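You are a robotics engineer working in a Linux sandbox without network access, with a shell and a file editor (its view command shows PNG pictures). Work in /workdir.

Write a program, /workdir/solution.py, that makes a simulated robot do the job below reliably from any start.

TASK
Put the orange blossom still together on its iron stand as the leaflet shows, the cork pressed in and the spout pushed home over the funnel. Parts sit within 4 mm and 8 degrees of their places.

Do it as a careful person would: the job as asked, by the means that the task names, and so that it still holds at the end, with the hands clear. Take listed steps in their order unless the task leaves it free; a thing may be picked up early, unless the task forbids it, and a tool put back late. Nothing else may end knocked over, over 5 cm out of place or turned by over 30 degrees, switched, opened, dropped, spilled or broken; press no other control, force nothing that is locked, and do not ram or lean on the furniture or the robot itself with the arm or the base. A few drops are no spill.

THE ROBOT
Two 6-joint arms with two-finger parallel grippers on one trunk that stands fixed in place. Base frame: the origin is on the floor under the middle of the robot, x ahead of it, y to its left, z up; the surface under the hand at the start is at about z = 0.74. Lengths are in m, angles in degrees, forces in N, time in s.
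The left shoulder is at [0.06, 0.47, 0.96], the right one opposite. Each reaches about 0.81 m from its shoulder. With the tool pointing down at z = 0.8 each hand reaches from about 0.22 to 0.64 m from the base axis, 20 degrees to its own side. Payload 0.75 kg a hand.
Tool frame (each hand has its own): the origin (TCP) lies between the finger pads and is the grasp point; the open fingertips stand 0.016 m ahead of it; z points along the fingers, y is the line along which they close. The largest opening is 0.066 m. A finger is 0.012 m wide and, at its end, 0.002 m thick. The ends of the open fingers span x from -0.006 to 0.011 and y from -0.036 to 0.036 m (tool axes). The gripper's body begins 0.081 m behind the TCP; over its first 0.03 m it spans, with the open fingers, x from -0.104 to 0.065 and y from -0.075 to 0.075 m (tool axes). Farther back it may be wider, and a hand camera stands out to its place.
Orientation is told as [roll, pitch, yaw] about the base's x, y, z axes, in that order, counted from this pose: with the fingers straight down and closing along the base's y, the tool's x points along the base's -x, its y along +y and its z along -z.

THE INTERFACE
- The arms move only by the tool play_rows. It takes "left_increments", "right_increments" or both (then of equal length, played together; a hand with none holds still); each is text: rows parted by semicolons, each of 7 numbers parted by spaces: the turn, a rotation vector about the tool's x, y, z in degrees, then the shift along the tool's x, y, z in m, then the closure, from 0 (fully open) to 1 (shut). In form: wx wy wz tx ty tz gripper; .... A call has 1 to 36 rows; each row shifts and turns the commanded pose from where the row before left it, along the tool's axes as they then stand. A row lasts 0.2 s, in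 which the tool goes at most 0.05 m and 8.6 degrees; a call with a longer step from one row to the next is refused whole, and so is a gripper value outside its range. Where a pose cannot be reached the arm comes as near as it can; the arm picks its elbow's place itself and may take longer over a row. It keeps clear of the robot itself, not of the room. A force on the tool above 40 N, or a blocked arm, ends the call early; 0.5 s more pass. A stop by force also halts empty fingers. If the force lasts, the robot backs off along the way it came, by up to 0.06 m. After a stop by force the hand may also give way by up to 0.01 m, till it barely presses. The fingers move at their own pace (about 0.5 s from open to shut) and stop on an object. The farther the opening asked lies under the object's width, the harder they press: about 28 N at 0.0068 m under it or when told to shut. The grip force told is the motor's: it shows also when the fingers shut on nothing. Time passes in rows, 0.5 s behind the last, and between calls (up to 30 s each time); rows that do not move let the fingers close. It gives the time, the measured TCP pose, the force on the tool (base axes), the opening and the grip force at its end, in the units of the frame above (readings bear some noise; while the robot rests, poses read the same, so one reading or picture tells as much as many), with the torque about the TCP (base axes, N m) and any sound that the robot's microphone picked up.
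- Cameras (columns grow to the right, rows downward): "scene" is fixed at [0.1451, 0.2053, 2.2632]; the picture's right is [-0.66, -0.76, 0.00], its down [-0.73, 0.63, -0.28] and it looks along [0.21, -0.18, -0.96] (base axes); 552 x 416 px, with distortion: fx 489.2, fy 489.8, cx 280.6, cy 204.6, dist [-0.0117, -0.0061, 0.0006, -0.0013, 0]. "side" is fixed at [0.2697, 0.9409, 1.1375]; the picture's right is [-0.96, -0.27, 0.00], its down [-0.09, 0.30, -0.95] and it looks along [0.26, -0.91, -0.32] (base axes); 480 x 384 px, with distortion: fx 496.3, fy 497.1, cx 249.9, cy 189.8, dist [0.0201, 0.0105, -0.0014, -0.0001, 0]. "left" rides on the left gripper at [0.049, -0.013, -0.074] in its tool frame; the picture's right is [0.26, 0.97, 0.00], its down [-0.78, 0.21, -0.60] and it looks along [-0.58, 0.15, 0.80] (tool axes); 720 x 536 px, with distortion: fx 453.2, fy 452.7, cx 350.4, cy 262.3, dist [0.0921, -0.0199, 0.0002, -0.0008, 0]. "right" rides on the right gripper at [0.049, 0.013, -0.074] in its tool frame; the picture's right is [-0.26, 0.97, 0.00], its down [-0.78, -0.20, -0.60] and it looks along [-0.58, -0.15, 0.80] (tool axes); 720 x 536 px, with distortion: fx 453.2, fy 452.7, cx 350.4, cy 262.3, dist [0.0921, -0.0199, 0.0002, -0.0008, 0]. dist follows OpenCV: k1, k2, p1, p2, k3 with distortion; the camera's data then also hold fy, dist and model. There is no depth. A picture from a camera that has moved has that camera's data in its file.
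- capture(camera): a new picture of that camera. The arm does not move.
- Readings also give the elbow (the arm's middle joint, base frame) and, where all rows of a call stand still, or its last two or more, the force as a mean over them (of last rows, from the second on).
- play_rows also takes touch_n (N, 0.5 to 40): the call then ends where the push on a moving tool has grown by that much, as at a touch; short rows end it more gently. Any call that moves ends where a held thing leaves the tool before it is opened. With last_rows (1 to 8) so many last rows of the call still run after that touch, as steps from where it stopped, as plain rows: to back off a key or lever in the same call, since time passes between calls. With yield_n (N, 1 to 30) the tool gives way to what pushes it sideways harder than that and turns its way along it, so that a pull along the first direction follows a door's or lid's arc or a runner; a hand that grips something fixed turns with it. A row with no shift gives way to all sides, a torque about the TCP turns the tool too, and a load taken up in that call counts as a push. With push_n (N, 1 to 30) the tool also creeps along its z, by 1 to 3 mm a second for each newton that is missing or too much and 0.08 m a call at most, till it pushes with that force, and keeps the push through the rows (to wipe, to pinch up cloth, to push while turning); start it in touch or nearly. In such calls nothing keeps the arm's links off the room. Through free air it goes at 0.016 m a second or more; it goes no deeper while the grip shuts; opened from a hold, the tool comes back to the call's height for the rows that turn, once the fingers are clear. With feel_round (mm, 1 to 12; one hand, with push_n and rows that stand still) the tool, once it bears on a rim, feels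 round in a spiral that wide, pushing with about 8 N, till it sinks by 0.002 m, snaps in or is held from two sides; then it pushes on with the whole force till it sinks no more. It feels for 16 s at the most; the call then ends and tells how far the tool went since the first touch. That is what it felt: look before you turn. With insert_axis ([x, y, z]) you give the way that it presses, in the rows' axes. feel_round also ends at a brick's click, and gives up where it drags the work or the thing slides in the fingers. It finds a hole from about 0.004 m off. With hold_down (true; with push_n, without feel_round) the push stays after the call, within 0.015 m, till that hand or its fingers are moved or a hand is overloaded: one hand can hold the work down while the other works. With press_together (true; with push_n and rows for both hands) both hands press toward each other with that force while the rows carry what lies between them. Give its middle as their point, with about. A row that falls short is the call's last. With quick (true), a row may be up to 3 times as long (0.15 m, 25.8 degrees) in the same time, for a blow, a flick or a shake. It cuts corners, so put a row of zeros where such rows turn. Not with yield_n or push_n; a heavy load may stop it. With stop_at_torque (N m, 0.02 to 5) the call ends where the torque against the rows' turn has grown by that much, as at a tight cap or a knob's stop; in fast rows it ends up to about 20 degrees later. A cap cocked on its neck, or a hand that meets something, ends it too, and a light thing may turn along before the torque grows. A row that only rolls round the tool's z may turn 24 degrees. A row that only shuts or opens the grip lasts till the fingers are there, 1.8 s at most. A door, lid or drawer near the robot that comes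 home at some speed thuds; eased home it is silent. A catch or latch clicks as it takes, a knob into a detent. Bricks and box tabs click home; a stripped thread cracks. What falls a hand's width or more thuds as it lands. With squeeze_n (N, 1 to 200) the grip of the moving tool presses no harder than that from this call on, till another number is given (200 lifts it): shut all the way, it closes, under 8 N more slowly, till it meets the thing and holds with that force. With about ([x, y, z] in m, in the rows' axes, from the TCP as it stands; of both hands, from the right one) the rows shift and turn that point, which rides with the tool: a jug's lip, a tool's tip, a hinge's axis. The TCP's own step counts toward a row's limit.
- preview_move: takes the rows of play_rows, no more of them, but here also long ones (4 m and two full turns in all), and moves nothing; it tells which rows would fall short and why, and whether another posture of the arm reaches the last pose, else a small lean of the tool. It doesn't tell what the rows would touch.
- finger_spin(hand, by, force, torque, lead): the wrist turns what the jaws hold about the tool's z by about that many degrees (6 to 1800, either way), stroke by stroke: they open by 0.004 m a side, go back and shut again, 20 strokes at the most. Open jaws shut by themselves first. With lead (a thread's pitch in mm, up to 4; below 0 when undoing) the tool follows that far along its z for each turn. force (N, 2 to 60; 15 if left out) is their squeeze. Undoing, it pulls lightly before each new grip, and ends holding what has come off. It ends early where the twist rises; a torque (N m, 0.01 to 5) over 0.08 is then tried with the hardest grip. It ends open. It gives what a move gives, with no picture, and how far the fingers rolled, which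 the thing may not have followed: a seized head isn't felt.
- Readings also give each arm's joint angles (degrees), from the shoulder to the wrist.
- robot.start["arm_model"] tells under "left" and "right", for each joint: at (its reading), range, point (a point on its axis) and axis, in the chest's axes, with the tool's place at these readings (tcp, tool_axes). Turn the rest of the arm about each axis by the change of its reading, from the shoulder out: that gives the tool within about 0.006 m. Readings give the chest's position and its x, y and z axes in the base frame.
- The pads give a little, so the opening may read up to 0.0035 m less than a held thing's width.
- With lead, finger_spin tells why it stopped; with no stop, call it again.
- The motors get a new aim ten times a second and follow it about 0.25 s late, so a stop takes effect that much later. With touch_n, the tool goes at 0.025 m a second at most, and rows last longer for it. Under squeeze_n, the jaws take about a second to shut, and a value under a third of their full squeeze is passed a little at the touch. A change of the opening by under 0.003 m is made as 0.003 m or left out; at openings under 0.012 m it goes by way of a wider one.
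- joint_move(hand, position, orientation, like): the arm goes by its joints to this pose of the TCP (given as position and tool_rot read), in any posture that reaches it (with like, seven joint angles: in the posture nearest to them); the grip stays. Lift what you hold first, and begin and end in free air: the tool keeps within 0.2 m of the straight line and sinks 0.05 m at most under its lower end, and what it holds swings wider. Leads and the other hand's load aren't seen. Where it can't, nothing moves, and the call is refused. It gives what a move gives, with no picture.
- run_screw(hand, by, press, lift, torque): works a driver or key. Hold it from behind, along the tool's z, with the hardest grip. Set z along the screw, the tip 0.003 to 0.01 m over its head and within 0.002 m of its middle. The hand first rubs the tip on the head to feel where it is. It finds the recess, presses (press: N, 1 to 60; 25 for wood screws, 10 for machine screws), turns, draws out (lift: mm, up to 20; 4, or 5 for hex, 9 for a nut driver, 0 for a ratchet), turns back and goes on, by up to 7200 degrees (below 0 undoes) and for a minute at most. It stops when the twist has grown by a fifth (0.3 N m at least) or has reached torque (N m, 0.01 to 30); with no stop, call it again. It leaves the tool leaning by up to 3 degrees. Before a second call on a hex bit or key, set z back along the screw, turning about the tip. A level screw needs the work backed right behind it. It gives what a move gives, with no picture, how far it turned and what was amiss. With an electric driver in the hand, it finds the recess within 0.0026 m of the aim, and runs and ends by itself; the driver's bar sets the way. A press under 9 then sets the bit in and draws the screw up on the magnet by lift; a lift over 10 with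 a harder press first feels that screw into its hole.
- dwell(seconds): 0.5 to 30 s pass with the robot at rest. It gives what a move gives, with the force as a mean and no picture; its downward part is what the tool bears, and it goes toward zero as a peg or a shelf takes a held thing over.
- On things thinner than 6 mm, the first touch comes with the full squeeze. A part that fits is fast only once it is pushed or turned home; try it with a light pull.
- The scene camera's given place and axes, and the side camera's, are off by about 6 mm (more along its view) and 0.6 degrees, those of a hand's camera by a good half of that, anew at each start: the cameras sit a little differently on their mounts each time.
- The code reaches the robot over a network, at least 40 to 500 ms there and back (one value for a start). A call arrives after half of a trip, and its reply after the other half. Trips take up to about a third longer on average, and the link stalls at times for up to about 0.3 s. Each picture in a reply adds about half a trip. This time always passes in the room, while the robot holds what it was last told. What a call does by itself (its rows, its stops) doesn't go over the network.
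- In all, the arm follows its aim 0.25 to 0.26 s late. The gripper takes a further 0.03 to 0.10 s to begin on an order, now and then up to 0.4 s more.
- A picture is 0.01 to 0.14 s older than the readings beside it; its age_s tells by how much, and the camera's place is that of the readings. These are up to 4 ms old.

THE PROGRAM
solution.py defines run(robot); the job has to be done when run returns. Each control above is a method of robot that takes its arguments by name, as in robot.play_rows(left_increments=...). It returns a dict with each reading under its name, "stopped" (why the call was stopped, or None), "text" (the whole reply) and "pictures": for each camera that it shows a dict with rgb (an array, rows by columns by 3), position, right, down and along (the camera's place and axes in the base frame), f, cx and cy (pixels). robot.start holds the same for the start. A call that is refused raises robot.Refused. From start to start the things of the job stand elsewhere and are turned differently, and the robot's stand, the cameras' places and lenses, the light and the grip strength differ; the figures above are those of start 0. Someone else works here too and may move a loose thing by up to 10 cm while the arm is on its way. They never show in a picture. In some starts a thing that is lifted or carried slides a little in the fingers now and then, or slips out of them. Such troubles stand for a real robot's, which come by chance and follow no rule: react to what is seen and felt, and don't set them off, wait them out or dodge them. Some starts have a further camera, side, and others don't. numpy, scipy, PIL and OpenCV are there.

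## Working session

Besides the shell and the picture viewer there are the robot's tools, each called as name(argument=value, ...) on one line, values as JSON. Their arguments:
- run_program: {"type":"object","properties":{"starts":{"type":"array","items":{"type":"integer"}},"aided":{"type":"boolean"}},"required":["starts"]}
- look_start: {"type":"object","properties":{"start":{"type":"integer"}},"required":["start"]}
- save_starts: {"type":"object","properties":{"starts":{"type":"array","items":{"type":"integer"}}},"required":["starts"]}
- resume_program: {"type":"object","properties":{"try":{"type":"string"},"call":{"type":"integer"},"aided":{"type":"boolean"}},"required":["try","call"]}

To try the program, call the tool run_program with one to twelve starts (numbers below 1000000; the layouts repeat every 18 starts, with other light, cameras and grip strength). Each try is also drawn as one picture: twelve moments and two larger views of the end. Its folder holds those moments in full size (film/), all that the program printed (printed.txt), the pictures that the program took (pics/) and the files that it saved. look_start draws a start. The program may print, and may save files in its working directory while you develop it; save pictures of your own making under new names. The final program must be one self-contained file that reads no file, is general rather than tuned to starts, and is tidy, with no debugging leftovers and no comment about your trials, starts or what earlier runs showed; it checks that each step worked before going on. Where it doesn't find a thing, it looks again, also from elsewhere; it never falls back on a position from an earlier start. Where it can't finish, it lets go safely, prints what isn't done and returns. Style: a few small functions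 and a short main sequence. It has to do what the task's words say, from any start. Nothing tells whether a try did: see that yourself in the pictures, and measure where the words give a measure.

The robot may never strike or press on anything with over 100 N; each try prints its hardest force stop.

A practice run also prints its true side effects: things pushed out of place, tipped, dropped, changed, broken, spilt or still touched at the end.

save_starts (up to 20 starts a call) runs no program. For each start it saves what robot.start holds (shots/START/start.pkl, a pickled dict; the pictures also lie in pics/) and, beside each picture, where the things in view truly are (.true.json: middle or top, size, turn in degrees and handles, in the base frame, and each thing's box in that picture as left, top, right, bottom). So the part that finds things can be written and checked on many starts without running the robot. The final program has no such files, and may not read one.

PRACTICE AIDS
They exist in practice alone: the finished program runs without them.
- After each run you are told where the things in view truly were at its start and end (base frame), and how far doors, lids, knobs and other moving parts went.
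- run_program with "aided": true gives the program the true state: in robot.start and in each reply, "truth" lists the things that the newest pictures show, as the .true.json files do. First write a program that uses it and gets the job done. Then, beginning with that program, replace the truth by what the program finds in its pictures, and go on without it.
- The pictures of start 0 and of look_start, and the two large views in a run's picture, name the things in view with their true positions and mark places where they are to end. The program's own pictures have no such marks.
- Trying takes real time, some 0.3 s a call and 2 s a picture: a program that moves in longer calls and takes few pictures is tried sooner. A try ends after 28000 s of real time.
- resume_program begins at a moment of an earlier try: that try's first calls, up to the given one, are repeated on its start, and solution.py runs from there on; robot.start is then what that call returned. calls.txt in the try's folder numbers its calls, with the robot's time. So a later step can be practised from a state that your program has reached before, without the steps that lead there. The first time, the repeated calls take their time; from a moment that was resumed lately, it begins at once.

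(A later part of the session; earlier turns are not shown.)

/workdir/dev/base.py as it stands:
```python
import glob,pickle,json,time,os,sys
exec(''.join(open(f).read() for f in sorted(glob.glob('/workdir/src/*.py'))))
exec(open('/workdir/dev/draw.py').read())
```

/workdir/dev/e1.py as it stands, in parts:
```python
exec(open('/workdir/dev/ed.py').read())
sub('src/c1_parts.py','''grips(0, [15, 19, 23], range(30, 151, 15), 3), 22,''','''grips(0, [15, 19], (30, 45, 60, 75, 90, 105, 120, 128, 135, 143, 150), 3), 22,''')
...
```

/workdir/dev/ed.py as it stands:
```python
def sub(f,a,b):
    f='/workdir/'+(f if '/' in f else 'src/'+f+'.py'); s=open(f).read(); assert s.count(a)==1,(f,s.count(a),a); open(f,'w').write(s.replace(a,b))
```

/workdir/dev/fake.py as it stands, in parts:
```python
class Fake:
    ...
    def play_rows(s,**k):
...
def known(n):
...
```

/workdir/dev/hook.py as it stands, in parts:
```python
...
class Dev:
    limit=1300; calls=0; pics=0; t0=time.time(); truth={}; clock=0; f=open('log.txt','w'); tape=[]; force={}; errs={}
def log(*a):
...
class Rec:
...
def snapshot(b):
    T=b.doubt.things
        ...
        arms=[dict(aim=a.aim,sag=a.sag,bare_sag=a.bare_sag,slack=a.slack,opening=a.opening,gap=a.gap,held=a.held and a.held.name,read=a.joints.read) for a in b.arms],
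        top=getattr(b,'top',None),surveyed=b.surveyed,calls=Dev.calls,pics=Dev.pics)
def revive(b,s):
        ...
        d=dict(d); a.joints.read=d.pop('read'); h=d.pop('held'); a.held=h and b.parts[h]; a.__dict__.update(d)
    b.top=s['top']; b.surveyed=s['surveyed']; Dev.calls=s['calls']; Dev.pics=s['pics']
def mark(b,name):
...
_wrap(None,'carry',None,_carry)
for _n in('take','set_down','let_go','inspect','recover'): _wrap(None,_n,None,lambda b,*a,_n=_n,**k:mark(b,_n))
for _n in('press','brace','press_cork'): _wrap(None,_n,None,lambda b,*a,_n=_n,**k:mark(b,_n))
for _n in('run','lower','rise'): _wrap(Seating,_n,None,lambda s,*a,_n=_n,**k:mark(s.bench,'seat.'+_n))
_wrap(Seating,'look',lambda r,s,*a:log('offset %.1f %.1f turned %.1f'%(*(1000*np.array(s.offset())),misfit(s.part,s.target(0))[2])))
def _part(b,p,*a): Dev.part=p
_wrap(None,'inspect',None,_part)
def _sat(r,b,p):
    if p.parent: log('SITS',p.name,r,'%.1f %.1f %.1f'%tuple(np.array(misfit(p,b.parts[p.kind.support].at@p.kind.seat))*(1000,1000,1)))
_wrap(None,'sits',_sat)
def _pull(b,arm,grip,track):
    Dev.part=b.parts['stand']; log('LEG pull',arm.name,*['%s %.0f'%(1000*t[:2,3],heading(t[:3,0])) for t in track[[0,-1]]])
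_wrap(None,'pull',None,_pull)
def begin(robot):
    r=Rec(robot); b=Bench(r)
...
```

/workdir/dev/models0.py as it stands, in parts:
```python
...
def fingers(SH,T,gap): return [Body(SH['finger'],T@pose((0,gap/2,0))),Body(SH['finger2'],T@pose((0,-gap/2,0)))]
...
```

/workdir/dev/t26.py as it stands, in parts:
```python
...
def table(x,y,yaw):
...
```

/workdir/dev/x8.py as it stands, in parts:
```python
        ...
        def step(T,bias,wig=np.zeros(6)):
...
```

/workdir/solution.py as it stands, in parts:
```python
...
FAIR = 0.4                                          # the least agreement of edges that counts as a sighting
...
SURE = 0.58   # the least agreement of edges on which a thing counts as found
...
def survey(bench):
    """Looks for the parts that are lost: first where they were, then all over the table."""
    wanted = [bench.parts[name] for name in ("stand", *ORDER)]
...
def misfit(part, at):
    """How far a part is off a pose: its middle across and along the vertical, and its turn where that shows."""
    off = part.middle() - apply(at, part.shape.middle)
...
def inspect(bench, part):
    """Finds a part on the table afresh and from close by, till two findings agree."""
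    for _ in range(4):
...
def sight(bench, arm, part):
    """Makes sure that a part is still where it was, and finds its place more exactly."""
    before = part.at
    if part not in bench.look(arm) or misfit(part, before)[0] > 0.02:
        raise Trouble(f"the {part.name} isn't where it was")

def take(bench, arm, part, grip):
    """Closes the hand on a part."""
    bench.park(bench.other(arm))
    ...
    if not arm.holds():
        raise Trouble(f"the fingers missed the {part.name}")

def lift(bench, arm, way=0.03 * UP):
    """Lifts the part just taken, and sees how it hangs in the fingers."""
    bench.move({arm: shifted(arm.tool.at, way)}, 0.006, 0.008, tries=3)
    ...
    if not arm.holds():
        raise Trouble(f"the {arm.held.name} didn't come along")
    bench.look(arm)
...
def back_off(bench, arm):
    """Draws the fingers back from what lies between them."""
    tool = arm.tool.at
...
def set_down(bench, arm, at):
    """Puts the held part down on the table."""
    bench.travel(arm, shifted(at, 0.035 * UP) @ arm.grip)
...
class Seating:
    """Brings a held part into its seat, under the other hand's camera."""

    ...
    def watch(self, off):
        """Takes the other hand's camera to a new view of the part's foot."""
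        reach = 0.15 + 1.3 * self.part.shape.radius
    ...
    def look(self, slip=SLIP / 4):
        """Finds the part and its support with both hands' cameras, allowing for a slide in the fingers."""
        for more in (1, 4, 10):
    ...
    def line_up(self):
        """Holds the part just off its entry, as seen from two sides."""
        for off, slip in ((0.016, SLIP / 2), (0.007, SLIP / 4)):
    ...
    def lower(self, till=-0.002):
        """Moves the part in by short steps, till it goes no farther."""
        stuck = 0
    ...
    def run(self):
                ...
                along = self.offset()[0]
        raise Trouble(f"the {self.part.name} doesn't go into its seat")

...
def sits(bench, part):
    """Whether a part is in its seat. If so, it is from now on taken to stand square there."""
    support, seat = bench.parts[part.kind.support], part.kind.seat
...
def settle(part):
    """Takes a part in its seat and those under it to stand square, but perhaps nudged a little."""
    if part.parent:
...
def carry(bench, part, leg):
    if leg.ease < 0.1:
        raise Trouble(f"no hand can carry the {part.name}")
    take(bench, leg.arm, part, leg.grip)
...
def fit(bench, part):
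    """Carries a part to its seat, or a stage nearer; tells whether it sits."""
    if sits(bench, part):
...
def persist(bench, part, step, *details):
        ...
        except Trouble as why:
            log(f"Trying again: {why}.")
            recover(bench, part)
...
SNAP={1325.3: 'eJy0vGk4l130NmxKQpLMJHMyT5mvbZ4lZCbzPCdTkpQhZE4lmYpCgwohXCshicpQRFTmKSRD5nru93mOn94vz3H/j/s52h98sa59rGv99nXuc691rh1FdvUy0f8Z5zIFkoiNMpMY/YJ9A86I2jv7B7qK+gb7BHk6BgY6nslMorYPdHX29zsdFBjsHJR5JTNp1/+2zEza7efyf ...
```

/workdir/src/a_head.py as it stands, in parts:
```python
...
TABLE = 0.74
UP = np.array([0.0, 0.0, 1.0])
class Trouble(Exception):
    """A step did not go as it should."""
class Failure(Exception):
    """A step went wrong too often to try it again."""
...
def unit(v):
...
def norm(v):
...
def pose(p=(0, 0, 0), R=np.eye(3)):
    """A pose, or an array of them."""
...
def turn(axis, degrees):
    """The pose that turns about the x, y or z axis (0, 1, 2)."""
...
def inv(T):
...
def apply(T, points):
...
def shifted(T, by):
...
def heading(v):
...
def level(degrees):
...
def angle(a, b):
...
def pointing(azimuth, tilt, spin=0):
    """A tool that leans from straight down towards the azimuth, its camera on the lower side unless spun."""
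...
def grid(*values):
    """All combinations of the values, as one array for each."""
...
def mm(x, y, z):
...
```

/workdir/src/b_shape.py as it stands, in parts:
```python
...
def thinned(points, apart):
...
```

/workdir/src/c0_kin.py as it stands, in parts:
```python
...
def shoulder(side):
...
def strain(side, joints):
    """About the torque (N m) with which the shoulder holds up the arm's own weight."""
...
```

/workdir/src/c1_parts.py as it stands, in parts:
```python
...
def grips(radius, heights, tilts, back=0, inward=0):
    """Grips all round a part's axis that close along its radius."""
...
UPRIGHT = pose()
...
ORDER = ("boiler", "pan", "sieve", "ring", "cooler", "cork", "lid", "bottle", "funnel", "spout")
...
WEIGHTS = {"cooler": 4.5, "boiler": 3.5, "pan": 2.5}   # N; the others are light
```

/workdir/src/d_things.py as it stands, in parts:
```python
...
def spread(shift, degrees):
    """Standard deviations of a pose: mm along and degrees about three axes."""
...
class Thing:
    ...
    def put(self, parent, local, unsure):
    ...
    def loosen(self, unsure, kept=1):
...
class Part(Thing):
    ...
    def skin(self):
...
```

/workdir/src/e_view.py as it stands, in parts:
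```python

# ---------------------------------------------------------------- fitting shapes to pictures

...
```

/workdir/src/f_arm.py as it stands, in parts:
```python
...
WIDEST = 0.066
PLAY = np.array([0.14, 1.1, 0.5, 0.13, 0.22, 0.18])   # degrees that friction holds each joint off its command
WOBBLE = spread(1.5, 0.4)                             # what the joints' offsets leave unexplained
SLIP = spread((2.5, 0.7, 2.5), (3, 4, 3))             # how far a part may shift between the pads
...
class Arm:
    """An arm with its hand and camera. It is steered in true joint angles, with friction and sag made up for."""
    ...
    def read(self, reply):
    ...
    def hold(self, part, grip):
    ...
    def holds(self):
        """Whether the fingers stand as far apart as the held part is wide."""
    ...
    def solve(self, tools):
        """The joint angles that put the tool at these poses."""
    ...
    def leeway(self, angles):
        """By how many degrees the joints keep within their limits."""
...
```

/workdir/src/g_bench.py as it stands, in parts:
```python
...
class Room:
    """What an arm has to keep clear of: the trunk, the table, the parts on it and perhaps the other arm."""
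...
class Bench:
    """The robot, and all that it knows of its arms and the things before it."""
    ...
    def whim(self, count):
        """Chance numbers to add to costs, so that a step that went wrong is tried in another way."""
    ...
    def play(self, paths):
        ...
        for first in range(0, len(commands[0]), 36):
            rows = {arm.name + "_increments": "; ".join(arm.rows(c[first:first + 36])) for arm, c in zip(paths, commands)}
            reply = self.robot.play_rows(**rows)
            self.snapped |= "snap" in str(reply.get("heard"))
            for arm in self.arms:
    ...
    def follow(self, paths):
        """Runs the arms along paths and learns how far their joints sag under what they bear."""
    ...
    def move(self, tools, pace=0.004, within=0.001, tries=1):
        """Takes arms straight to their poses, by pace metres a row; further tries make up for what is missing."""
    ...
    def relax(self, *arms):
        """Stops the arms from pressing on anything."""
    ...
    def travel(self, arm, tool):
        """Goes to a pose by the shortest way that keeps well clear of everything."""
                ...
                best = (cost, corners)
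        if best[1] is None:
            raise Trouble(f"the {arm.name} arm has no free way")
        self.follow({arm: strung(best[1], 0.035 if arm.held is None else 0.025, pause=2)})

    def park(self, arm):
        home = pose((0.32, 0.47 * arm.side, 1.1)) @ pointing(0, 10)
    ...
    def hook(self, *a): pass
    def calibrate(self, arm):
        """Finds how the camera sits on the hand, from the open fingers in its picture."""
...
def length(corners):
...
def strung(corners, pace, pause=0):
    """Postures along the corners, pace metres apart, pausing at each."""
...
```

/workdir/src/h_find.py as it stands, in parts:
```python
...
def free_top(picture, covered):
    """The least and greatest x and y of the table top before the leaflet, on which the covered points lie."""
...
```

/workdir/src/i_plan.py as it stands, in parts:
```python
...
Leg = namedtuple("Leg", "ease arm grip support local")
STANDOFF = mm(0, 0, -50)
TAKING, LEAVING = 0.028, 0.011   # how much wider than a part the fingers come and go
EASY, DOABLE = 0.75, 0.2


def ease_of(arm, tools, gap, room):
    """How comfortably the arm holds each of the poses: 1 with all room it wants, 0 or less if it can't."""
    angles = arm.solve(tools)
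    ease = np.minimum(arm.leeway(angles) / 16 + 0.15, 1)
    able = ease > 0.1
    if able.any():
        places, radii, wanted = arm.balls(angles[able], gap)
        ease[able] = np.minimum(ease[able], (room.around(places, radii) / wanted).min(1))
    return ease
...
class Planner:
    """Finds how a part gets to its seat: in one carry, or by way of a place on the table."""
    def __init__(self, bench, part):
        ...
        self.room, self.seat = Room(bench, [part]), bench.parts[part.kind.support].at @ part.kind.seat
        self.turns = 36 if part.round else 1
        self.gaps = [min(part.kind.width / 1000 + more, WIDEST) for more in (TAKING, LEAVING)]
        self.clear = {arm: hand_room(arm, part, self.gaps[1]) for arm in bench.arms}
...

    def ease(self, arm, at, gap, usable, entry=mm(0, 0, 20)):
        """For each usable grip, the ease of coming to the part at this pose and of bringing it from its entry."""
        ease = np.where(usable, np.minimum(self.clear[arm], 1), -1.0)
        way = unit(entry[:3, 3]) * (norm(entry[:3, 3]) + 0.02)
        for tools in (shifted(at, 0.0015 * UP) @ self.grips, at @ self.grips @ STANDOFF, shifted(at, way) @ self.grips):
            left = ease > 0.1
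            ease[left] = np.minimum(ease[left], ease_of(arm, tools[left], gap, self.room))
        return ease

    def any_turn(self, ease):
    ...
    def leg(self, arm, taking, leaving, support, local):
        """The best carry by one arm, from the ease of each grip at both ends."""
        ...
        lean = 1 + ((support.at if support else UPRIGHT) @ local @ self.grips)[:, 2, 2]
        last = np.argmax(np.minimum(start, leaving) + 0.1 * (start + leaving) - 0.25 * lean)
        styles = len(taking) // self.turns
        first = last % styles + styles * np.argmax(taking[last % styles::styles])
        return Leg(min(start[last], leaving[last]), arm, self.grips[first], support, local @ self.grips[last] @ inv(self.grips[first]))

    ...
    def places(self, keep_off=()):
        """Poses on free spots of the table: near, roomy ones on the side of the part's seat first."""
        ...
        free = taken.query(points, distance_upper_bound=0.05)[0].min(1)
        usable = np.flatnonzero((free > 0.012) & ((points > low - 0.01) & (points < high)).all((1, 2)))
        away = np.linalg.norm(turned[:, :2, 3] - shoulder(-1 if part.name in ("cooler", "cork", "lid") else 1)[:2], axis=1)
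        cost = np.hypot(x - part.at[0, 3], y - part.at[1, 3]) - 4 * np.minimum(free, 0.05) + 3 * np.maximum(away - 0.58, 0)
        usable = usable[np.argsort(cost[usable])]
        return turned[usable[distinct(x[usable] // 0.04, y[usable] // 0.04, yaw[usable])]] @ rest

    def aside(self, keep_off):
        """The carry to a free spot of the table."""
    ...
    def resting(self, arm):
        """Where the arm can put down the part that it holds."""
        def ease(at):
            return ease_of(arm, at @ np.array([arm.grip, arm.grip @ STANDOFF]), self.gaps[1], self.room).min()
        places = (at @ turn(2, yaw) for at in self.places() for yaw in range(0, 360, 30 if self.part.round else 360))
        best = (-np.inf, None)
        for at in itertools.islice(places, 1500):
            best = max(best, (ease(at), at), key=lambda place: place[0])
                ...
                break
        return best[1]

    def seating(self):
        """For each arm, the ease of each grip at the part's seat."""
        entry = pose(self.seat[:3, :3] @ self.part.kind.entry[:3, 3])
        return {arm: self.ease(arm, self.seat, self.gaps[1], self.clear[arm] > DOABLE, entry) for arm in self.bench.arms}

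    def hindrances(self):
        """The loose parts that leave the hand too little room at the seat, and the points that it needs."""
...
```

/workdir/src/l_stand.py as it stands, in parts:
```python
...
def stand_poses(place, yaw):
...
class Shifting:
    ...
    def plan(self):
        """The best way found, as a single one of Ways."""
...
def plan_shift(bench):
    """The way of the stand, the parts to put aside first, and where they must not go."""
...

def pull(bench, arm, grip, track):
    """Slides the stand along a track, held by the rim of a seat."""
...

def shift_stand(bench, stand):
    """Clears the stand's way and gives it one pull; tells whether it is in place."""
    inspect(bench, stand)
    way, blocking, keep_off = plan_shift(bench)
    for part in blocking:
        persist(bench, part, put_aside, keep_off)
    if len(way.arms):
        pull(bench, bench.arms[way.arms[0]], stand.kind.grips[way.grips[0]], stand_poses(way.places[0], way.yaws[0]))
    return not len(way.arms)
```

```bash
cd /workdir; cat > /tmp/e2.py <<'E'
exec(open('/workdir/dev/ed.py').read())
sub('i_plan','''EASY, DOABLE = 0.75, 0.2


def ease_of(arm, tools, gap, room):
    """How comfortably the arm holds each of the poses: 1 with all room it wants, 0 or less if it can't."""
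    angles = arm.solve(tools)
    ease = np.minimum(arm.leeway(angles) / 16 + 0.15, 1)
''','''EASY, DOABLE = 0.75, 0.2
STRONGEST = 12.2                 # N m that a shoulder holds


def ease_of(arm, tools, gap, room, load=0):
    """How comfortably the arm holds each of the poses: 1 with all room it wants, 0 or less if it can't."""
    angles = arm.solve(tools)
    ease = np.minimum(arm.leeway(angles) / 16 + 0.15, 1)
    if load:
        ease = np.minimum(ease, (STRONGEST - strain(arm.side, angles) - load) / 0.8)
''')
sub('i_plan','''        self.turns = 36 if part.round else 1
''','''        self.turns, self.weight = 36 if part.round else 1, WEIGHTS.get(part.name, 0)
''')
sub('i_plan','''    def ease(self, arm, at, gap, usable, entry=mm(0, 0, 20)):
        """For each usable grip, the ease of coming to the part at this pose and of bringing it from its entry."""
        ease = np.where(usable, np.minimum(self.clear[arm], 1), -1.0)
        way = unit(entry[:3, 3]) * (norm(entry[:3, 3]) + 0.02)
        for tools in (shifted(at, 0.0015 * UP) @ self.grips, at @ self.grips @ STANDOFF, shifted(at, way) @ self.grips):
            left = ease > 0.1
            ease[left] = np.minimum(ease[left], ease_of(arm, tools[left], gap, self.room))
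        return ease
''','''    def load(self, arm, at):
        """The torque of the part's weight on the shoulder."""
        return self.weight * norm((at[:3, 3] - shoulder(arm.side))[:2])

    def ease(self, arm, at, gap, usable, way=0.04 * UP, lifting=True):
        """For each usable grip, the ease of coming to the part at this pose and of taking it that way from there."""
        ease, load = np.where(usable, np.minimum(self.clear[arm], 1), -1.0), lifting * self.load(arm, at)
        for tools in (shifted(at, 0.0015 * UP) @ self.grips, at @ self.grips @ STANDOFF, shifted(at, way) @ self.grips):
            left = ease > 0.1
            ease[left] = np.minimum(ease[left], ease_of(arm, tools[left], gap, self.room, load))
        return ease
''')
sub('i_plan','''        last = np.argmax(np.minimum(start, leaving) + 0.1 * (start + leaving) - 0.25 * lean)
        styles = len(taking) // self.turns
        first = last % styles + styles * np.argmax(taking[last % styles::styles])
        return Leg(min(start[last], leaving[last]), arm,''','''        whim = 1 + 0.2 * self.bench.whim(len(taking))
        last = np.argmax(np.minimum(start, leaving) * whim + 0.1 * (start + leaving) - 0.25 * lean)
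        styles = len(taking) // self.turns
        first = last % styles + styles * np.argmax((taking * whim)[last % styles::styles])
        return Leg(min(taking[first], leaving[last]), arm,''')
sub('i_plan','((points > low - 0.01) & (points < high))','((points > low + 0.005) & (points < high))')
sub('i_plan','''        usable = usable[np.argsort(cost[usable])]
''','''        usable = usable[np.argsort(cost[usable] + 0.03 * self.bench.whim(len(usable)))]
''')
sub('i_plan','''            return ease_of(arm, at @ np.array([arm.grip, arm.grip @ STANDOFF]), self.gaps[1], self.room).min()
''','''            tools = at @ np.array([arm.grip, arm.grip @ STANDOFF])
            return ease_of(arm, tools, self.gaps[1], self.room, self.load(arm, at)).min()
''')
sub('i_plan','''        best = (-np.inf, None)
''','''        best = (0, None)
''')
sub('i_plan','''                break
        return best[1]
''','''                break
        if best[1] is None:
            raise Trouble(f"there is no room to put the {self.part.name} down")
        return best[1]
''')
sub('i_plan','''        entry = pose(self.seat[:3, :3] @ self.part.kind.entry[:3, 3])
        return {arm: self.ease(arm, self.seat, self.gaps[1], self.clear[arm] > DOABLE, entry) for arm in self.bench.arms}
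''','''        entry = self.seat[:3, :3] @ self.part.kind.entry[:3, 3]
        way = entry + 0.03 * unit(entry)
        return {arm: self.ease(arm, self.seat, self.gaps[1], self.clear[arm] > DOABLE, way) for arm in self.bench.arms}
''')
s=open('/workdir/src/i_plan.py').read()
s+='''
    def drag(self):
        """The pull that brings the part near enough to lift it, unless it is: arm, grip, track and parts in the way."""
        part, arm = self.part, self.bench.arms[int(self.part.at[1, 3] < 0)]
        start = self.ease(arm, part.at, self.gaps[0], self.clear[arm] > DOABLE, lifting=False)
        if max(ease.max() for ease in self.taking.values()) >= min(0.4, 0.7 * start.max()):
            return None
        others = [other for other in self.bench.parts.values() if other is not part]
        pins, best = (part.at @ self.grips)[:, :3, 3] - part.at[:3, 3], (-np.inf, None)
        for far, off in zip(*grid(np.arange(0.04, 0.19, 0.02), range(-60, 61, 15))):
            way = level(heading(shoulder(arm.side) - part.middle()) + off)
            track = shifted(part.at, np.outer(np.linspace(0, far, 7), way))
            lane = cKDTree(apply(track[1:], thinned(part.shape.skin, 0.008)).reshape(-1, 3))
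            swept = [other for other in others if lane.query(other.skin(), distance_upper_bound=0.02)[0].min() < 0.014]
            if all(other.name in ORDER and other.parent is None for other in swept):
                ease = np.minimum.reduce([start, self.ease(arm, track[3], self.gaps[1], start > 0.1, lifting=False),
                                          self.ease(arm, track[-1], self.gaps[1], start > 0.1)])
                merit = np.where(ease > 0.1, np.minimum(ease, EASY) + 3 * pins @ way - 0.3 * len(swept) - far, -np.inf)
                if merit.max() > best[0]:
                    best = (merit.max(), (arm, self.grips[merit.argmax()], track, swept))
        return best[1]
'''
open('/workdir/src/i_plan.py','w').write(s)
E
python3 /tmp/e2.py
cat > src/j_hands.py <<'E'


# ---------------------------------------------------------------- finding, taking and leaving parts

def missing(bench):
    return [bench.parts[name] for name in ("stand", *ORDER) if bench.parts[name].lost]


def survey(bench):
    """Looks for the parts that are lost: first where they were, then all over the table."""
    spots = [(*part.middle()[:2], 0.38) for part in missing(bench) if part.middle()[2] > 0]
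    for x, reach in ((0.4, 0.45), (0.6, 0.45), (0.5, 0.33)):
        spots += [(x, y * side, reach) for side in (1, -1) for y in (0.5, 0.25, 0.02)]
    bench.surveyed = False
    try:
        for x, y, reach in spots:
            if missing(bench) or bench.top is None and x < 0.5:
                arm = bench.arms[int(y < 0)]
                bench.park(bench.other(arm))
                bench.watch(arm, np.array([x, y, TABLE]), reach, 70)
                bench.look(arm)
    finally:
        bench.surveyed = True
    if missing(bench):
        raise Trouble(f"the {missing(bench)[0].name} can't be found")


def misfit(part, at):
    """How far a part is off a pose: its middle across and along the vertical, and its turn where that shows."""
    off = part.middle() - apply(at, part.shape.middle)
    return norm(off[:2]), off[2], max(angle(part.at[:3, i], at[:3, i]) for i in ((2,) if part.round else (0, 2)))


def inspect(bench, part):
    """Finds a part on the table afresh and from close by, till two findings agree."""
    for _ in range(3):
        survey(bench)
        before, arm = part.at, bench.arms[int(part.middle()[1] < 0)]
        along = [heading(way * before[:3, 0]) for way in (1, -1) if part.name == "cooler"]
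        bench.park(bench.other(arm))
        bench.watch(arm, part.middle(), 0.2 + 1.3 * part.shape.radius, 55, along)
        part.lost = True
        if part not in bench.look(arm):
            part.lost = False
            part.lost = part not in bench.look(arm, SURE)
        across, _, turned = misfit(part, before)
        if not part.lost and across < 0.012 and turned < 12:
            return
    raise Trouble(f"it isn't clear how the {part.name} lies")


def review(bench, part):
    """Looks at a part on the still from several sides; tells whether it showed from two."""
    bearings = [heading(part.at[:3, 0]) + side for side in (-90, 90) if part.name == "spout"]
    reach, steepness, shown = 0.16 + 1.3 * part.shape.radius, 65 if part.name == "sieve" else 25, 0
    for arm in 2 * bench.arms:
        bearings.append(bench.watch(arm, part.middle(), reach, steepness, bearings[-2:]))
        shown += part in bench.look(arm, (FAIR + SURE) / 2)
        if shown == 2:
            return True
    return False


def sight(bench, arm, part):
    """Makes sure that a part is still where it was, and finds its place more exactly."""
    before = part.at
    if part not in bench.look(arm) or misfit(part, before)[0] > 0.02:
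        raise Trouble(f"the {part.name} isn't where it was")


def take(bench, arm, part, grip):
    """Closes the hand on a part."""
    bench.park(bench.other(arm))
    arm.opening = min(part.kind.width / 1000 + TAKING, WIDEST)
    bench.travel(arm, part.at @ grip @ STANDOFF)
    sight(bench, arm, part)
    bench.move({arm: part.at @ grip @ mm(0, 0, -24)}, 0.01, 0.003, tries=2)
    sight(bench, arm, part)
    bench.move({arm: part.at @ grip @ mm(0, 0, -8)}, 0.006)
    bench.move({arm: part.at @ grip}, within=0.002, tries=3)
    bench.grip(arm, 0)
    arm.hold(part, grip)
    if not arm.holds():
        raise Trouble(f"the fingers missed the {part.name}")


def way_out(bench, part):
    """The shift that takes a part out of its seat if it is in it, else up."""
    seat = bench.parts[part.kind.support].at @ part.kind.seat
    entry, off = seat[:3, :3] @ part.kind.entry[:3, 3], (part.at - seat)[:3, 3]
    way = unit(entry)
    if norm(np.cross(off, way)) < 0.015 and -0.01 < off @ way < norm(entry) + 0.01:
        return entry + (0.025 - off @ way) * way
    return 0.03 * UP


def lift(bench, arm):
    """Lifts the part just taken, and sees how it hangs in the fingers."""
    bench.move({arm: shifted(arm.tool.at, way_out(bench, arm.held))}, 0.006, 0.008, tries=3)
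    arm.tool.loosen(WOBBLE)
    if not arm.holds():
        raise Trouble(f"the {arm.held.name} didn't come along")
    bench.look(arm)


def let_go(bench, arm, support):
    """Gives the part's weight to its support, opens the fingers as wide as there is room, and draws back."""
    part = arm.held
    bench.relax(arm)
    part.put(support, inv(support.at) @ part.at if support else part.at, spread(2, (1.5, 1.5, 0 if part.round else 2)))
    arm.held, part.fallen = None, False
    arm.tool.loosen(WOBBLE)
    gaps = np.minimum(part.kind.width / 1000 + np.linspace(LEAVING, TAKING, 3), WIDEST)
    room, tools = Room(bench, [part]), arm.tool.at @ np.array([UPRIGHT, STANDOFF])
    bench.grip(arm, max(gaps, key=lambda gap: min(ease_of(arm, tools, gap, room).min(), 0.7) + 5 * gap))
    back_off(bench, arm)


def back_off(bench, arm):
    """Draws the fingers back from what lies between them."""
    tool = arm.tool.at
    rise = 0.012 * (UP - tool[2, 1] * tool[:3, 1])
    corners = np.array([tool, shifted(tool @ mm(0, 0, -6), rise), shifted(tool @ STANDOFF, rise)])
    bench.follow({arm: strung(arm.solve(corners), 0.008)})


def set_down(bench, arm, at):
    """Puts the held part down on the table."""
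    bench.travel(arm, shifted(at, 0.04 * UP) @ arm.grip)
    arm.pad.loosen(SLIP / 2)
    bench.look(arm)
    bench.move({arm: shifted(at, 0.01 * UP) @ arm.grip}, 0.008, 0.003, tries=2)
    for height in (0.003, -0.003, -0.003):
        bench.move({arm: shifted(at, height * UP) @ arm.grip}, 0.003)
    let_go(bench, arm, None)
    bench.look(arm)


def pull(bench, arm, part, grip, track):
    """Slides a part along a track on the table."""
    take(bench, arm, part, grip)
    for at in (*track[1:], track[-1]):
        bench.move({arm: at @ grip}, 0.006)
    let_go(bench, arm, None)
E
rm src/k0_press.py
cat > src/k_seat.py <<'E'


# ---------------------------------------------------------------- seating parts

HARDEST = 36   # N, as the motors tell it
TIP = mm(4, 0, 16)


def ideal(part):
    """A part's pose if it and all under it sat just in the middle of their seats."""
    return ideal(part.parent) @ part.kind.seat if part.parent else part.at


class Seating:
    """Brings a held part into its seat, under the other hand's camera."""

    def __init__(self, bench, leg):
        self.bench, self.leg, self.arm, self.helper, self.part = bench, leg, leg.arm, bench.other(leg.arm), leg.arm.held
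        entry = self.part.kind.seat[:3, :3] @ self.part.kind.entry[:3, 3]
        self.way, self.depth, self.bearings = unit(entry), norm(entry), []
        self.end = 0.001 if self.part.name == "cork" else -0.002   # the cork is pressed home later

    def target(self, off):
        """The part's pose that far short of its seat. Once inside, it leans to the side where the still's axis is."""
        support = self.leg.support
        stacked = off < self.depth - 0.003 and not self.leg.local[:2, 3].any()
        inward = np.clip((ideal(support) - support.at)[:3, 3], -0.0012, 0.0012) * (1, 1, 0)
        return shifted(support.at @ pose(off * self.way) @ self.leg.local, stacked * inward)

    def offset(self):
        """How far the part's foot is short of its seat and beside the way to it, and how far the part is turned."""
        along = (apply(inv(self.leg.support.at), self.part.at[:3, 3]) - self.leg.local[:3, 3]) @ self.way
        return along, norm((self.part.at - self.target(along))[:3, 3]), misfit(self.part, self.target(0))[2]

    def advance(self, off, pace=0.003):
        self.bench.move({self.arm: self.target(off) @ self.arm.grip}, pace)

    def watch(self, off):
        """Takes the other hand's camera to a new view of the part's foot."""
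        reach = 0.15 + 1.3 * self.part.shape.radius
        self.bearings.append(self.bench.watch(self.helper, self.target(off)[:3, 3], reach, 25, self.bearings[-2:]))

    def look(self, slip=SLIP / 4):
        """Finds the part and its support with both hands' cameras, allowing for a slide in the fingers."""
        stand, seen = self.bench.parts["stand"], []
        for more in (1, 4, 10):
            if self.part not in seen:
                self.arm.pad.loosen(slip * more)
            elif more > 1:
                stand.loosen(more * spread((2, 2, 0), (0, 0, 1)))
            seen = self.bench.look(self.helper) + self.bench.look(self.arm)
            if not self.arm.holds():
                raise Trouble(f"the {self.part.name} has left the fingers")
            if stand.lost or misfit(stand, self.bench.berth)[0] > 0.03:
                raise Trouble("the stand isn't where it was")
            if self.part in seen and (self.leg.support in seen or self.leg.support.parent in seen):
                return
        raise Trouble(f"the {self.part.name} doesn't show over its seat")

    def line_up(self):
        """Holds the part just off its entry, as seen from two sides."""
        for off, slip in ((0.018, SLIP / 2), (0.007, SLIP / 4)):
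            self.watch(self.depth + off)
            self.look(slip)
            self.advance(self.depth + off, 0.006)
        for _ in range(5):
            self.look()
            along, across, turned = self.offset()
            if across < 0.0014 and along < self.depth + 0.009 and turned < 2.5:
                return
            self.advance(self.depth + 0.005)

    def lower(self):
        """Moves the part in by short steps, till it goes no farther."""
        stuck = 0
        for _ in range(30):
            before = self.offset()[0]
            self.advance(max(before - (0.006 if before > self.depth - 0.008 else 0.01), self.end))
            stuck = stuck + 1 if before - self.offset()[0] < 0.0015 else 0
            if stuck == 2 or self.offset()[0] < self.end + 0.0007:
                break
        self.arm.tool.loosen(WOBBLE / 2)

    def rise(self, off):
        self.bench.relax(self.arm)
        way = self.leg.support.at[:3, :3] @ self.way
        self.bench.move({self.arm: shifted(self.arm.tool.at, way * (off - self.offset()[0]))})

    def true_enough(self, attempt):
        """Whether the part lies well enough in its seat, asking less with each attempt."""
        _, across, turned = self.offset()
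        swung = abs(heading((inv(self.target(0)) @ self.part.at)[:3, 0])) * (self.part.name == "cooler")
        return self.bench.snapped and self.part.name == "cork" or (
            across < 0.002 + 0.0005 * attempt and turned < 3.5 + 0.5 * attempt and swung < 1 + 0.5 * attempt)

    def run(self):
        """Seats the part and lets it go once it is seen to sit; tells whether it still shows then."""
        self.bench.travel(self.arm, self.target(self.depth + 0.04) @ self.arm.grip)
        self.line_up()
        for attempt in range(5):
            self.lower()
            self.look(SLIP / 2)
            home = self.offset()[0] < self.end + 0.004
            if home and self.true_enough(attempt):
                let_go(self.bench, self.arm, self.leg.support)
                settle(self.leg.support)
                return self.part in self.bench.look(self.helper) + self.bench.look(self.arm)
            self.rise(0.005 if home else self.depth + 0.016)
            if not home:
                self.line_up()
        raise Trouble(f"the {self.part.name} doesn't go into its seat")


def sits(bench, part):
    """Whether a part is in its seat. If so, it is from now on taken to stand square there."""
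    support = bench.parts[part.kind.support]
    across, height, turned = misfit(part, support.at @ part.kind.seat)
    lowest, widest = (-0.004, 0.0027) if part.name == "spout" else (-0.003, 0.0035)
    if part.parent is not support or across > widest or not lowest < height < 0.0035 or turned > 6.5:
        return False
    settle(part)
    return True


def settle(part):
    """Takes a part in its seat and those under it to stand square, but perhaps nudged a little."""
    if part.parent is None:
        return part.loosen(spread((1, 1, 0), (0, 0, 0.5)))
    settle(part.parent)
    seat, middle = part.kind.seat, part.shape.middle
    shift = np.clip(apply(part.local, middle) - apply(seat, middle), -0.003, 0.003) * (1, 1, 0)
    yaw = 0 if part.round else heading(part.local[:3, 0])
    unsure = spread((1.2, 1.2, 0.4), (0.15, 0.15, 0 if part.round else 1.5))
    part.put(part.parent, shifted(seat @ turn(2, yaw), shift), spread(1.5, 4) if part.name == "spout" else unsure)


def carry(bench, part, leg):
    """Takes a part to the end of a leg; tells whether it was seen in its seat then."""
    if leg.ease < 0.1:
        raise Trouble(f"no hand can carry the {part.name}")
    take(bench, leg.arm, part, leg.grip)
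    lift(bench, leg.arm)
    return Seating(bench, leg).run() if leg.support else set_down(bench, leg.arm, leg.local)


def make_ready(bench, part):
    """Finds a part on the table, and slides it nearer if it is too heavy to lift at arm's length."""
    inspect(bench, part)
    drag = Planner(bench, part).drag()
    if drag:
        arm, grip, track, swept = drag
        for other in swept:
            persist(bench, put_aside, other, [apply(track, part.shape.skin * (1, 1, 0)).reshape(-1, 3)])
        pull(bench, arm, part, grip, track)
        inspect(bench, part)


def put_aside(bench, part, keep_off):
    make_ready(bench, part)
    carry(bench, part, Planner(bench, part).aside(keep_off))
    return True


def fit(bench, part):
    """Carries a part to its seat, or a stage nearer; tells whether it sits."""
    stand = bench.parts["stand"]
    if part.parent:
        settle(part.parent)
        part.loosen(spread(3, 3))
        if not review(bench, part):
            give_up_for_lost(part)
        elif sits(bench, part):
            return True
    elif part.name == ORDER[0] and (stand.lost or misfit(stand, bench.berth)[0] > 0.02):
        persist(bench, shift_stand, stand)
    survey(bench)
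    hindering, keep_off = Planner(bench, part).hindrances()
    for other in hindering:
        persist(bench, put_aside, other, keep_off)
    if part.parent is None:
        make_ready(bench, part)
    return carry(bench, part, Planner(bench, part).plan()) and sits(bench, part)


def press_down(bench, arm):
    """Pushes down harder and harder, till something snaps home or gives way."""
    start, arm.bare_sag = arm.tool.at, arm.sag
    for _ in range(45):
        sunk = (start - arm.tool.at)[2, 3]
        if bench.snapped or sunk > 0.014 or abs(arm.force[2]) > HARDEST:
            break
        bench.move({arm: shifted(start, -(sunk + 0.003) * UP)}, 0.002)
    bench.relax(arm)
    bench.move({arm: shifted(arm.tool.at, 0.04 * UP)}, 0.008)


def press_cork(bench, cork):
    """Presses the cork home from above, with the fingertips; tells whether it has snapped in."""
    if bench.snapped:
        return True
    if bench.troubles:
        persist(bench, fit, cork)
    tools = mm(0, 0, 27) @ pointing(*grid(range(0, 360, 15), (0, 10, 20, 30), (0, 180))) @ inv(TIP)
    room = Room(bench, [cork])
    eases = {arm: np.minimum(*(ease_of(arm, cork.at @ mm(0, 0, z) @ tools, 0.03, room) for z in (0, 40)))
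             - 0.5 * tools[:, 2, 2] + 0.05 * bench.whim(len(tools)) for arm in bench.arms}
    arm = max(eases, key=lambda arm: eases[arm].max())
    tool = tools[eases[arm].argmax()]
    bench.park(bench.other(arm))
    arm.opening = 0.03
    bench.travel(arm, cork.at @ mm(0, 0, 40) @ tool)
    sight(bench, arm, cork)
    bench.move({arm: cork.at @ mm(0, 0, 14) @ tool}, 0.008, 0.003, tries=2)
    sight(bench, arm, cork)
    bench.grip(arm, 0.004)
    bench.move({arm: cork.at @ mm(0, 0, 5) @ tool}, within=0.002, tries=3)
    press_down(bench, arm)
    settle(cork)
    if not bench.snapped:
        raise Trouble("the cork didn't snap home")
    return True
E
python3 - <<'E'
exec(open('/workdir/dev/ed.py').read())
s=open('/workdir/src/l_stand.py').read()
s=s[:s.index('def pull(bench')]+'''def shift_stand(bench, stand):
    """Clears the stand's way and gives it one pull; tells whether it is in place."""
    inspect(bench, stand)
    way, blocking, keep_off = plan_shift(bench)
    for part in blocking:
        persist(bench, put_aside, part, keep_off)
    if len(way.arms):
        track = stand_poses(way.places[0], way.yaws[0])
        pull(bench, bench.arms[way.arms[0]], stand, stand.kind.grips[way.grips[0]], track)
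    bench.berth = stand.at
    return not len(way.arms)
'''
open('/workdir/src/l_stand.py','w').write(s)
E
cat > src/m_main.py <<'E'


# ---------------------------------------------------------------- when something goes wrong

def give_up_for_lost(part):
    """Takes a part to have fallen on the table, somewhere under where it was."""
    part.put(None, shifted(part.at, (TABLE - part.skin()[:, 2].min()) * UP), 0)
    part.lost = part.fallen = True


def mourn(bench, part):
    """Allows for a part that has left the fingers: it may lie in or on its seat if it was over that."""
    support = bench.parts.get(part.kind.support)
    if support and misfit(part, support.at @ part.kind.seat)[0] < 0.02 + 0.5 * part.shape.radius:
        part.put(support, part.kind.seat, spread((8, 8, 5), (6, 6, 0 if part.round else 10)))
    else:
        give_up_for_lost(part)


def put_back(bench, arm):
    """Gets rid of a held part: leaves it where it rests, else puts it down on the table."""
    part, support = arm.held, bench.parts.get(arm.held.kind.support)
    across, height, turned = misfit(part, support.at @ part.kind.seat) if support else (np.inf,) * 3
    if across < 0.006 and height < 0.004 and turned < 10:
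        let_go(bench, arm, support)
    elif support is None or part.skin()[:, 2].min() < TABLE + 0.006:
        let_go(bench, arm, None)
    else:
        bench.relax(arm)
        lift(bench, arm)
        set_down(bench, arm, Planner(bench, part).resting(arm))


def free_hands(bench):
    """Gets both hands empty and clear of what they were at."""
    for arm in bench.arms:
        if arm.holds():
            put_back(bench, arm)
        elif arm.held or arm.opening < WIDEST:
            if arm.held:
                mourn(bench, arm.held)
            arm.held = None
            bench.relax(arm)
            bench.grip(arm, max(arm.opening, arm.gap + LEAVING))
            back_off(bench, arm)


def persist(bench, step, *details):
    """Repeats a step till it tells that it is done, and sorts out what goes wrong meanwhile."""
    troubles, tidy, why = 0, True, "it doesn't come out right"
    for _ in range(10):
        try:
            bench.troubles = troubles
            if not tidy:
                free_hands(bench)
            tidy = True
            if step(bench, *details):
                return
        except (Trouble, bench.robot.Refused) as trouble:
            troubles, tidy, why = troubles + 1, False, trouble
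            log(f"Trying again: {why}.")
    raise Failure(why)


# ---------------------------------------------------------------- the job

def get_ready(bench):
    """Learns how the cameras sit, and where everything lies."""
    if not bench.troubles:
        for arm in bench.arms:
            bench.calibrate(arm)
    survey(bench)
    covered = np.vstack([part.skin() for part in bench.parts.values() if not part.lost])
    bench.top = free_top(bench.robot.start["pictures"]["scene"], covered)
    return True


def look_over(bench):
    """Checks the finished still, and seats again what has shifted and carries nothing; tells whether all sits."""
    parts = [bench.parts[name] for name in ORDER]
    for part in parts:
        part.loosen(spread(1.5, 1))
    if not review(bench, parts[-1]):
        persist(bench, fit, parts[-1])
    shifted_parts = [part for part in parts[::-1] if not sits(bench, part)]
    for part in shifted_parts:
        if part.name not in ("lid", "funnel", "spout"):
            raise Trouble(f"the {part.name} doesn't sit well")
        persist(bench, fit, part)
    return not shifted_parts


def withdraw(bench):
    free_hands(bench)
    for arm in bench.arms:
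        arm.opening = WIDEST
        bench.park(arm)
    return True


def run(robot):
    bench = Bench(robot)
    steps = [("finding the parts", get_ready), ("placing the stand", shift_stand, bench.parts["stand"])]
    for name in ORDER:
        steps.append((f"seating the {name}", fit, bench.parts[name]))
        if name == "cork":
            steps.append(("pressing the cork in", press_cork, bench.parts[name]))
    steps.append(("the last check", look_over))
    try:
        while steps:
            persist(bench, *steps[0][1:])
            del steps[0]
    except Failure as why:
        print(f"Giving up: {why}. Not done: {', '.join(step[0] for step in steps)}.")
    try:
        persist(bench, withdraw)
    except Failure as why:
        print(f"The hands could not be drawn clear: {why}.")
E
```

```text
(no output)
```

```bash
cd /workdir; cat > /tmp/e3.py <<'E'
exec(open('/workdir/dev/ed.py').read())
sub('g_bench','''            rows = {arm.name + "_increments": "; ".join(arm.rows(c[first:first + 36])) for arm, c in zip(paths, commands)}
            reply = self.robot.play_rows(**rows)
''','''            aims = {arm: arm.aim for arm in paths}
            rows = {arm.name + "_increments": "; ".join(arm.rows(c[first:first + 36])) for arm, c in zip(paths, commands)}
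            try:
                reply = self.robot.play_rows(**rows)
            except self.robot.Refused as why:
                for arm in paths:
                    arm.aim = aims[arm]
                raise Trouble(f"a move was refused ({why})") from why
''')
sub('k_seat','not self.leg.local[:2, 3].any()','not self.part.kind.seat[:2, 3].any()')
sub('k_seat','''            if stand.lost or misfit(stand, self.bench.berth)[0] > 0.03:
''','''            if displaced(self.bench):
''')
sub('k_seat','''class Seating:''','''def displaced(bench):
    """Whether the stand is still empty, and has left the place to which it was brought."""
    stand = bench.parts["stand"]
    return bench.parts[ORDER[0]].parent is not stand and (stand.lost or misfit(stand, bench.berth)[0] > 0.025)


class Seating:''')
sub('k_seat','home = self.offset()[0] < self.end + 0.004','home = self.offset()[0] < max(self.end + 0.003, 0.0025)')
sub('k_seat','''def sits(bench, part):
    """Whether a part is in its seat. If so, it is from now on taken to stand square there."""
    support = bench.parts[part.kind.support]
    across, height, turned = misfit(part, support.at @ part.kind.seat)
    lowest, widest = (-0.004, 0.0027) if part.name == "spout" else (-0.003, 0.0035)
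    if part.parent is not support or across > widest or not lowest < height < 0.0035 or turned > 6.5:
        return False
    settle(part)
    return True
''','''def sits(bench, part, slack=0):
    """Whether a part is in its seat."""
    support = bench.parts[part.kind.support]
    across, height, turned = misfit(part, support.at @ part.kind.seat)
    widest = 0.0027 if part.name == "spout" else 0.0035
    return part.parent is support and across < widest + slack and abs(height) < 0.004 and turned < 6.5
''')
sub('k_seat','''def fit(bench, part):
    """Carries a part to its seat, or a stage nearer; tells whether it sits."""
    stand = bench.parts["stand"]
    if part.parent:
        settle(part.parent)
        part.loosen(spread(3, 3))
        if not review(bench, part):
            give_up_for_lost(part)
        elif sits(bench, part):
            return True
    elif part.name == ORDER[0] and (stand.lost or misfit(stand, bench.berth)[0] > 0.02):
        persist(bench, shift_stand, stand)
    survey(bench)
    hindering, keep_off = Planner(bench, part).hindrances()
    for other in hindering:
        persist(bench, put_aside, other, keep_off)
    if part.parent is None:
        make_ready(bench, part)
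    return carry(bench, part, Planner(bench, part).plan()) and sits(bench, part)
''','''def found_seated(bench, part):
    """Has a close look at a part that may be on its support already; tells whether it sits."""
    settle(part.parent)
    part.loosen(spread(3, 3))
    if not review(bench, part):
        give_up_for_lost(part)
    return sits(bench, part)


def bring(bench, part):
    """Makes room at a part's seat and carries it there, or a stage nearer; tells whether it sits."""
    survey(bench)
    if displaced(bench):
        persist(bench, shift_stand, bench.parts["stand"])
    hindering, keep_off = Planner(bench, part).hindrances()
    for other in hindering:
        persist(bench, put_aside, other, keep_off)
    if part.parent is None:
        make_ready(bench, part)
    return carry(bench, part, Planner(bench, part).plan()) and sits(bench, part)


def fit(bench, part):
    """Tries to get a part into its seat; tells whether it sits."""
    seated = part.parent and found_seated(bench, part) or bring(bench, part)
    if seated:
        settle(part)
    return seated
''')
sub('m_main','''    troubles, tidy, why = 0, True, "it doesn't come out right"
    for _ in range(10):
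        try:
            bench.troubles = troubles
            if not tidy:
                free_hands(bench)
            tidy = True
            if step(bench, *details):
                return
        except (Trouble, bench.robot.Refused) as trouble:
            troubles, tidy, why = troubles + 1, False, trouble
            log(f"Trying again: {why}.")
''','''    before, tidy, why = bench.troubles, True, "it doesn't come out right"
    for _ in range(10):
        try:
            if not tidy:
                free_hands(bench)
            tidy = True
            if step(bench, *details):
                bench.troubles = before
                return
        except Trouble as trouble:
            bench.troubles, tidy, why = bench.troubles + 1, False, trouble
            print(f"Trying again: {why}.")
''')
sub('m_main','''    shifted_parts = [part for part in parts[::-1] if not sits(bench, part)]
    for part in shifted_parts:
        if part.name not in ("lid", "funnel", "spout"):
            raise Trouble(f"the {part.name} doesn't sit well")
        persist(bench, fit, part)
    return not shifted_parts
''','''    for part in parts:
        if part.name in ("lid", "funnel", "spout") and not sits(bench, part):
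            persist(bench, fit, part)
            return False
        if not sits(bench, part, 0.001):
            raise Trouble(f"the {part.name} doesn't sit well")
    return True
''')
sub('m_main','''def withdraw(bench):
    free_hands(bench)
    for arm in bench.arms:
''','''def withdraw(bench):
    for arm in bench.arms:
''')
sub('m_main','''    try:
        persist(bench, withdraw)
''','''    try:
        persist(bench, free_hands) if steps else None
        persist(bench, withdraw)
''')
sub('m_main','''            back_off(bench, arm)


def persist''','''            back_off(bench, arm)
    return True


def persist''')
h=open('/workdir/dev/hook.py').read()
h=h.replace("calls=Dev.calls,pics=Dev.pics)","calls=Dev.calls,pics=Dev.pics,step=Dev.step,snapped=b.snapped,berth=b.berth,fallen={k:p.fallen for k,p in b.parts.items()})")
h=h.replace("Dev.pics=s['pics']","Dev.pics=s['pics']; Dev.skip=s['step']; b.snapped=s['snapped']; b.berth=s['berth']\n    for k,v in s['fallen'].items(): b.parts[k].fallen=v")
h=h.replace("limit=1300;","limit=1200; step=0; skip=0; depth=0; troubles=[];")
h=h.replace("('take','set_down','let_go','inspect','recover')","('take','set_down','let_go','inspect','free_hands','review')").replace("('press','brace','press_cork')","('press_down','press_cork','look_over')")
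h=h.replace("log('offset %.1f %.1f turned %.1f'%(*(1000*np.array(s.offset())),misfit(s.part,s.target(0))[2]))","log('offset %.1f %.1f turned %.1f'%tuple(np.array(s.offset())*(1000,1000,1)))")
h=h.replace("def _sat(r,b,p):","def _sat(r,b,p,*a):")
h=h.replace("""def _pull(b,arm,grip,track):
    Dev.part=b.parts['stand']; log('LEG pull',arm.name,""","""def _pull(b,arm,part,grip,track):
    Dev.part=part; log('LEG pull',part.name,arm.name,""")
h=h[:h.index('def begin(')]+'''_print=print
def print(*a):
    log(*a); Dev.troubles.append(str(a[0]))
_persist=persist
def persist(b,step,*details):
    if Dev.depth==0:
        Dev.step+=1
        if Dev.step<Dev.skip: return
        if Dev.step==Dev.skip and any(a.held for a in b.arms): free_hands(b)
    def guarded(b,*d):
        if d: Dev.part=d[0]
        try: return step(b,*d)
        except (Trouble,Failure,SystemError): raise
        except Exception as e: log('BUG',traceback.format_exc()); raise Trouble('BUG %r'%e)
    log('STEP',step.__name__,*[d.name for d in details[:1]]); Dev.depth+=1
    try: _persist(b,guarded,*details)
    finally: Dev.depth-=1
_init=Bench.__init__
def _begin(b,robot):
    _init(b,robot); Dev.bench=b
    if 'SNAP' in globals(): revive(b,pickle.loads(zlib.decompress(base64.b64decode(SNAP[min(SNAP,key=lambda t:abs(t-robot.start['clock']))]))))
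Bench.__init__=_begin
_run=run
def run(robot):
    try: _run(Rec(robot))
    except Exception: log(traceback.format_exc()); _print(traceback.format_exc()[-200:])
    mark(Dev.bench,'end'); _print(Dev.calls,'calls',len(Dev.troubles),'troubles',*[t[:120] for t in Dev.troubles if t.startswith('Giv')])
'''
open('/workdir/dev/hook.py','w').write(h)
E
python3 /tmp/e3.py
cat > dev/t37.py <<'E'
exec(open('/workdir/dev/base.py').read()); exec(open('/workdir/dev/fake.py').read())
os.makedirs('/tmp/fk%s'%sys.argv[1],exist_ok=True); os.chdir('/tmp/fk%s'%sys.argv[1])
exec(open('/workdir/dev/hook.py').read())
def look(s,arm,least=0):
    for p in s.parts.values(): p.lost=False
    return list(s.parts.values())
Bench.look=look; Arm.holds=lambda s:s.held is not None
_ho=Arm.hold
def hold(s,part,grip): _ho(s,part,inv(part.at)@s.tool.at)
Arm.hold=hold
def learn(s,moved): s.sag=np.zeros(6)
Arm.learn=learn; PLAY[:]=1e-6
_pd=press_down
def press_down(b,arm): _pd(b,arm); b.snapped=True
mark=lambda *a:None
for n in map(int,sys.argv[1:]):
    b=known(n); b.robot=Rec(b.robot); t0=time.time(); Dev.calls=0; Dev.troubles=[]; log('LAYOUT',n)
    try:
        persist(b,shift_stand,b.parts['stand'])
        for name in ORDER:
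            persist(b,fit,b.parts[name])
            if name=='cork': persist(b,press_cork,b.parts[name])
        persist(b,look_over); persist(b,withdraw)
    except Exception: _print(traceback.format_exc()[-250:])
    _print(n,'calls',Dev.calls,'rows',b.robot.r.rows,'%.0fs'%(time.time()-t0),Dev.troubles[:4],flush=True)
E
export OMP_NUM_THREADS=1; (timeout 560 python3 dev/t37.py 1 3 7 0 2 4 5 6 8 > /tmp/a.txt 2>&1 &  timeout 560 python3 dev/t37.py 9 10 11 12 13 14 15 16 17 > /tmp/b.txt 2>&1; wait); cat /tmp/a.txt /tmp/b.txt
```

```text
Traceback (most recent call last):
  File "/workdir/dev/t37.py", line 17, in <module>
    b=known(n); b.robot=Rec(b.robot); t0=time.time(); Dev.calls=0; Dev.troubles=[]; log('LAYOUT',n)
                                                                                    ~~~^^^^^^^^^^^^
  File "<string>", line 6, in log
TypeError: print() got an unexpected keyword argument 'file'
Traceback (most recent call last):
  File "/workdir/dev/t37.py", line 17, in <module>
    b=known(n); b.robot=Rec(b.robot); t0=time.time(); Dev.calls=0; Dev.troubles=[]; log('LAYOUT',n)
                                                                                    ~~~^^^^^^^^^^^^
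  File "<string>", line 6, in log
TypeError: print() got an unexpected keyword argument 'file'
```

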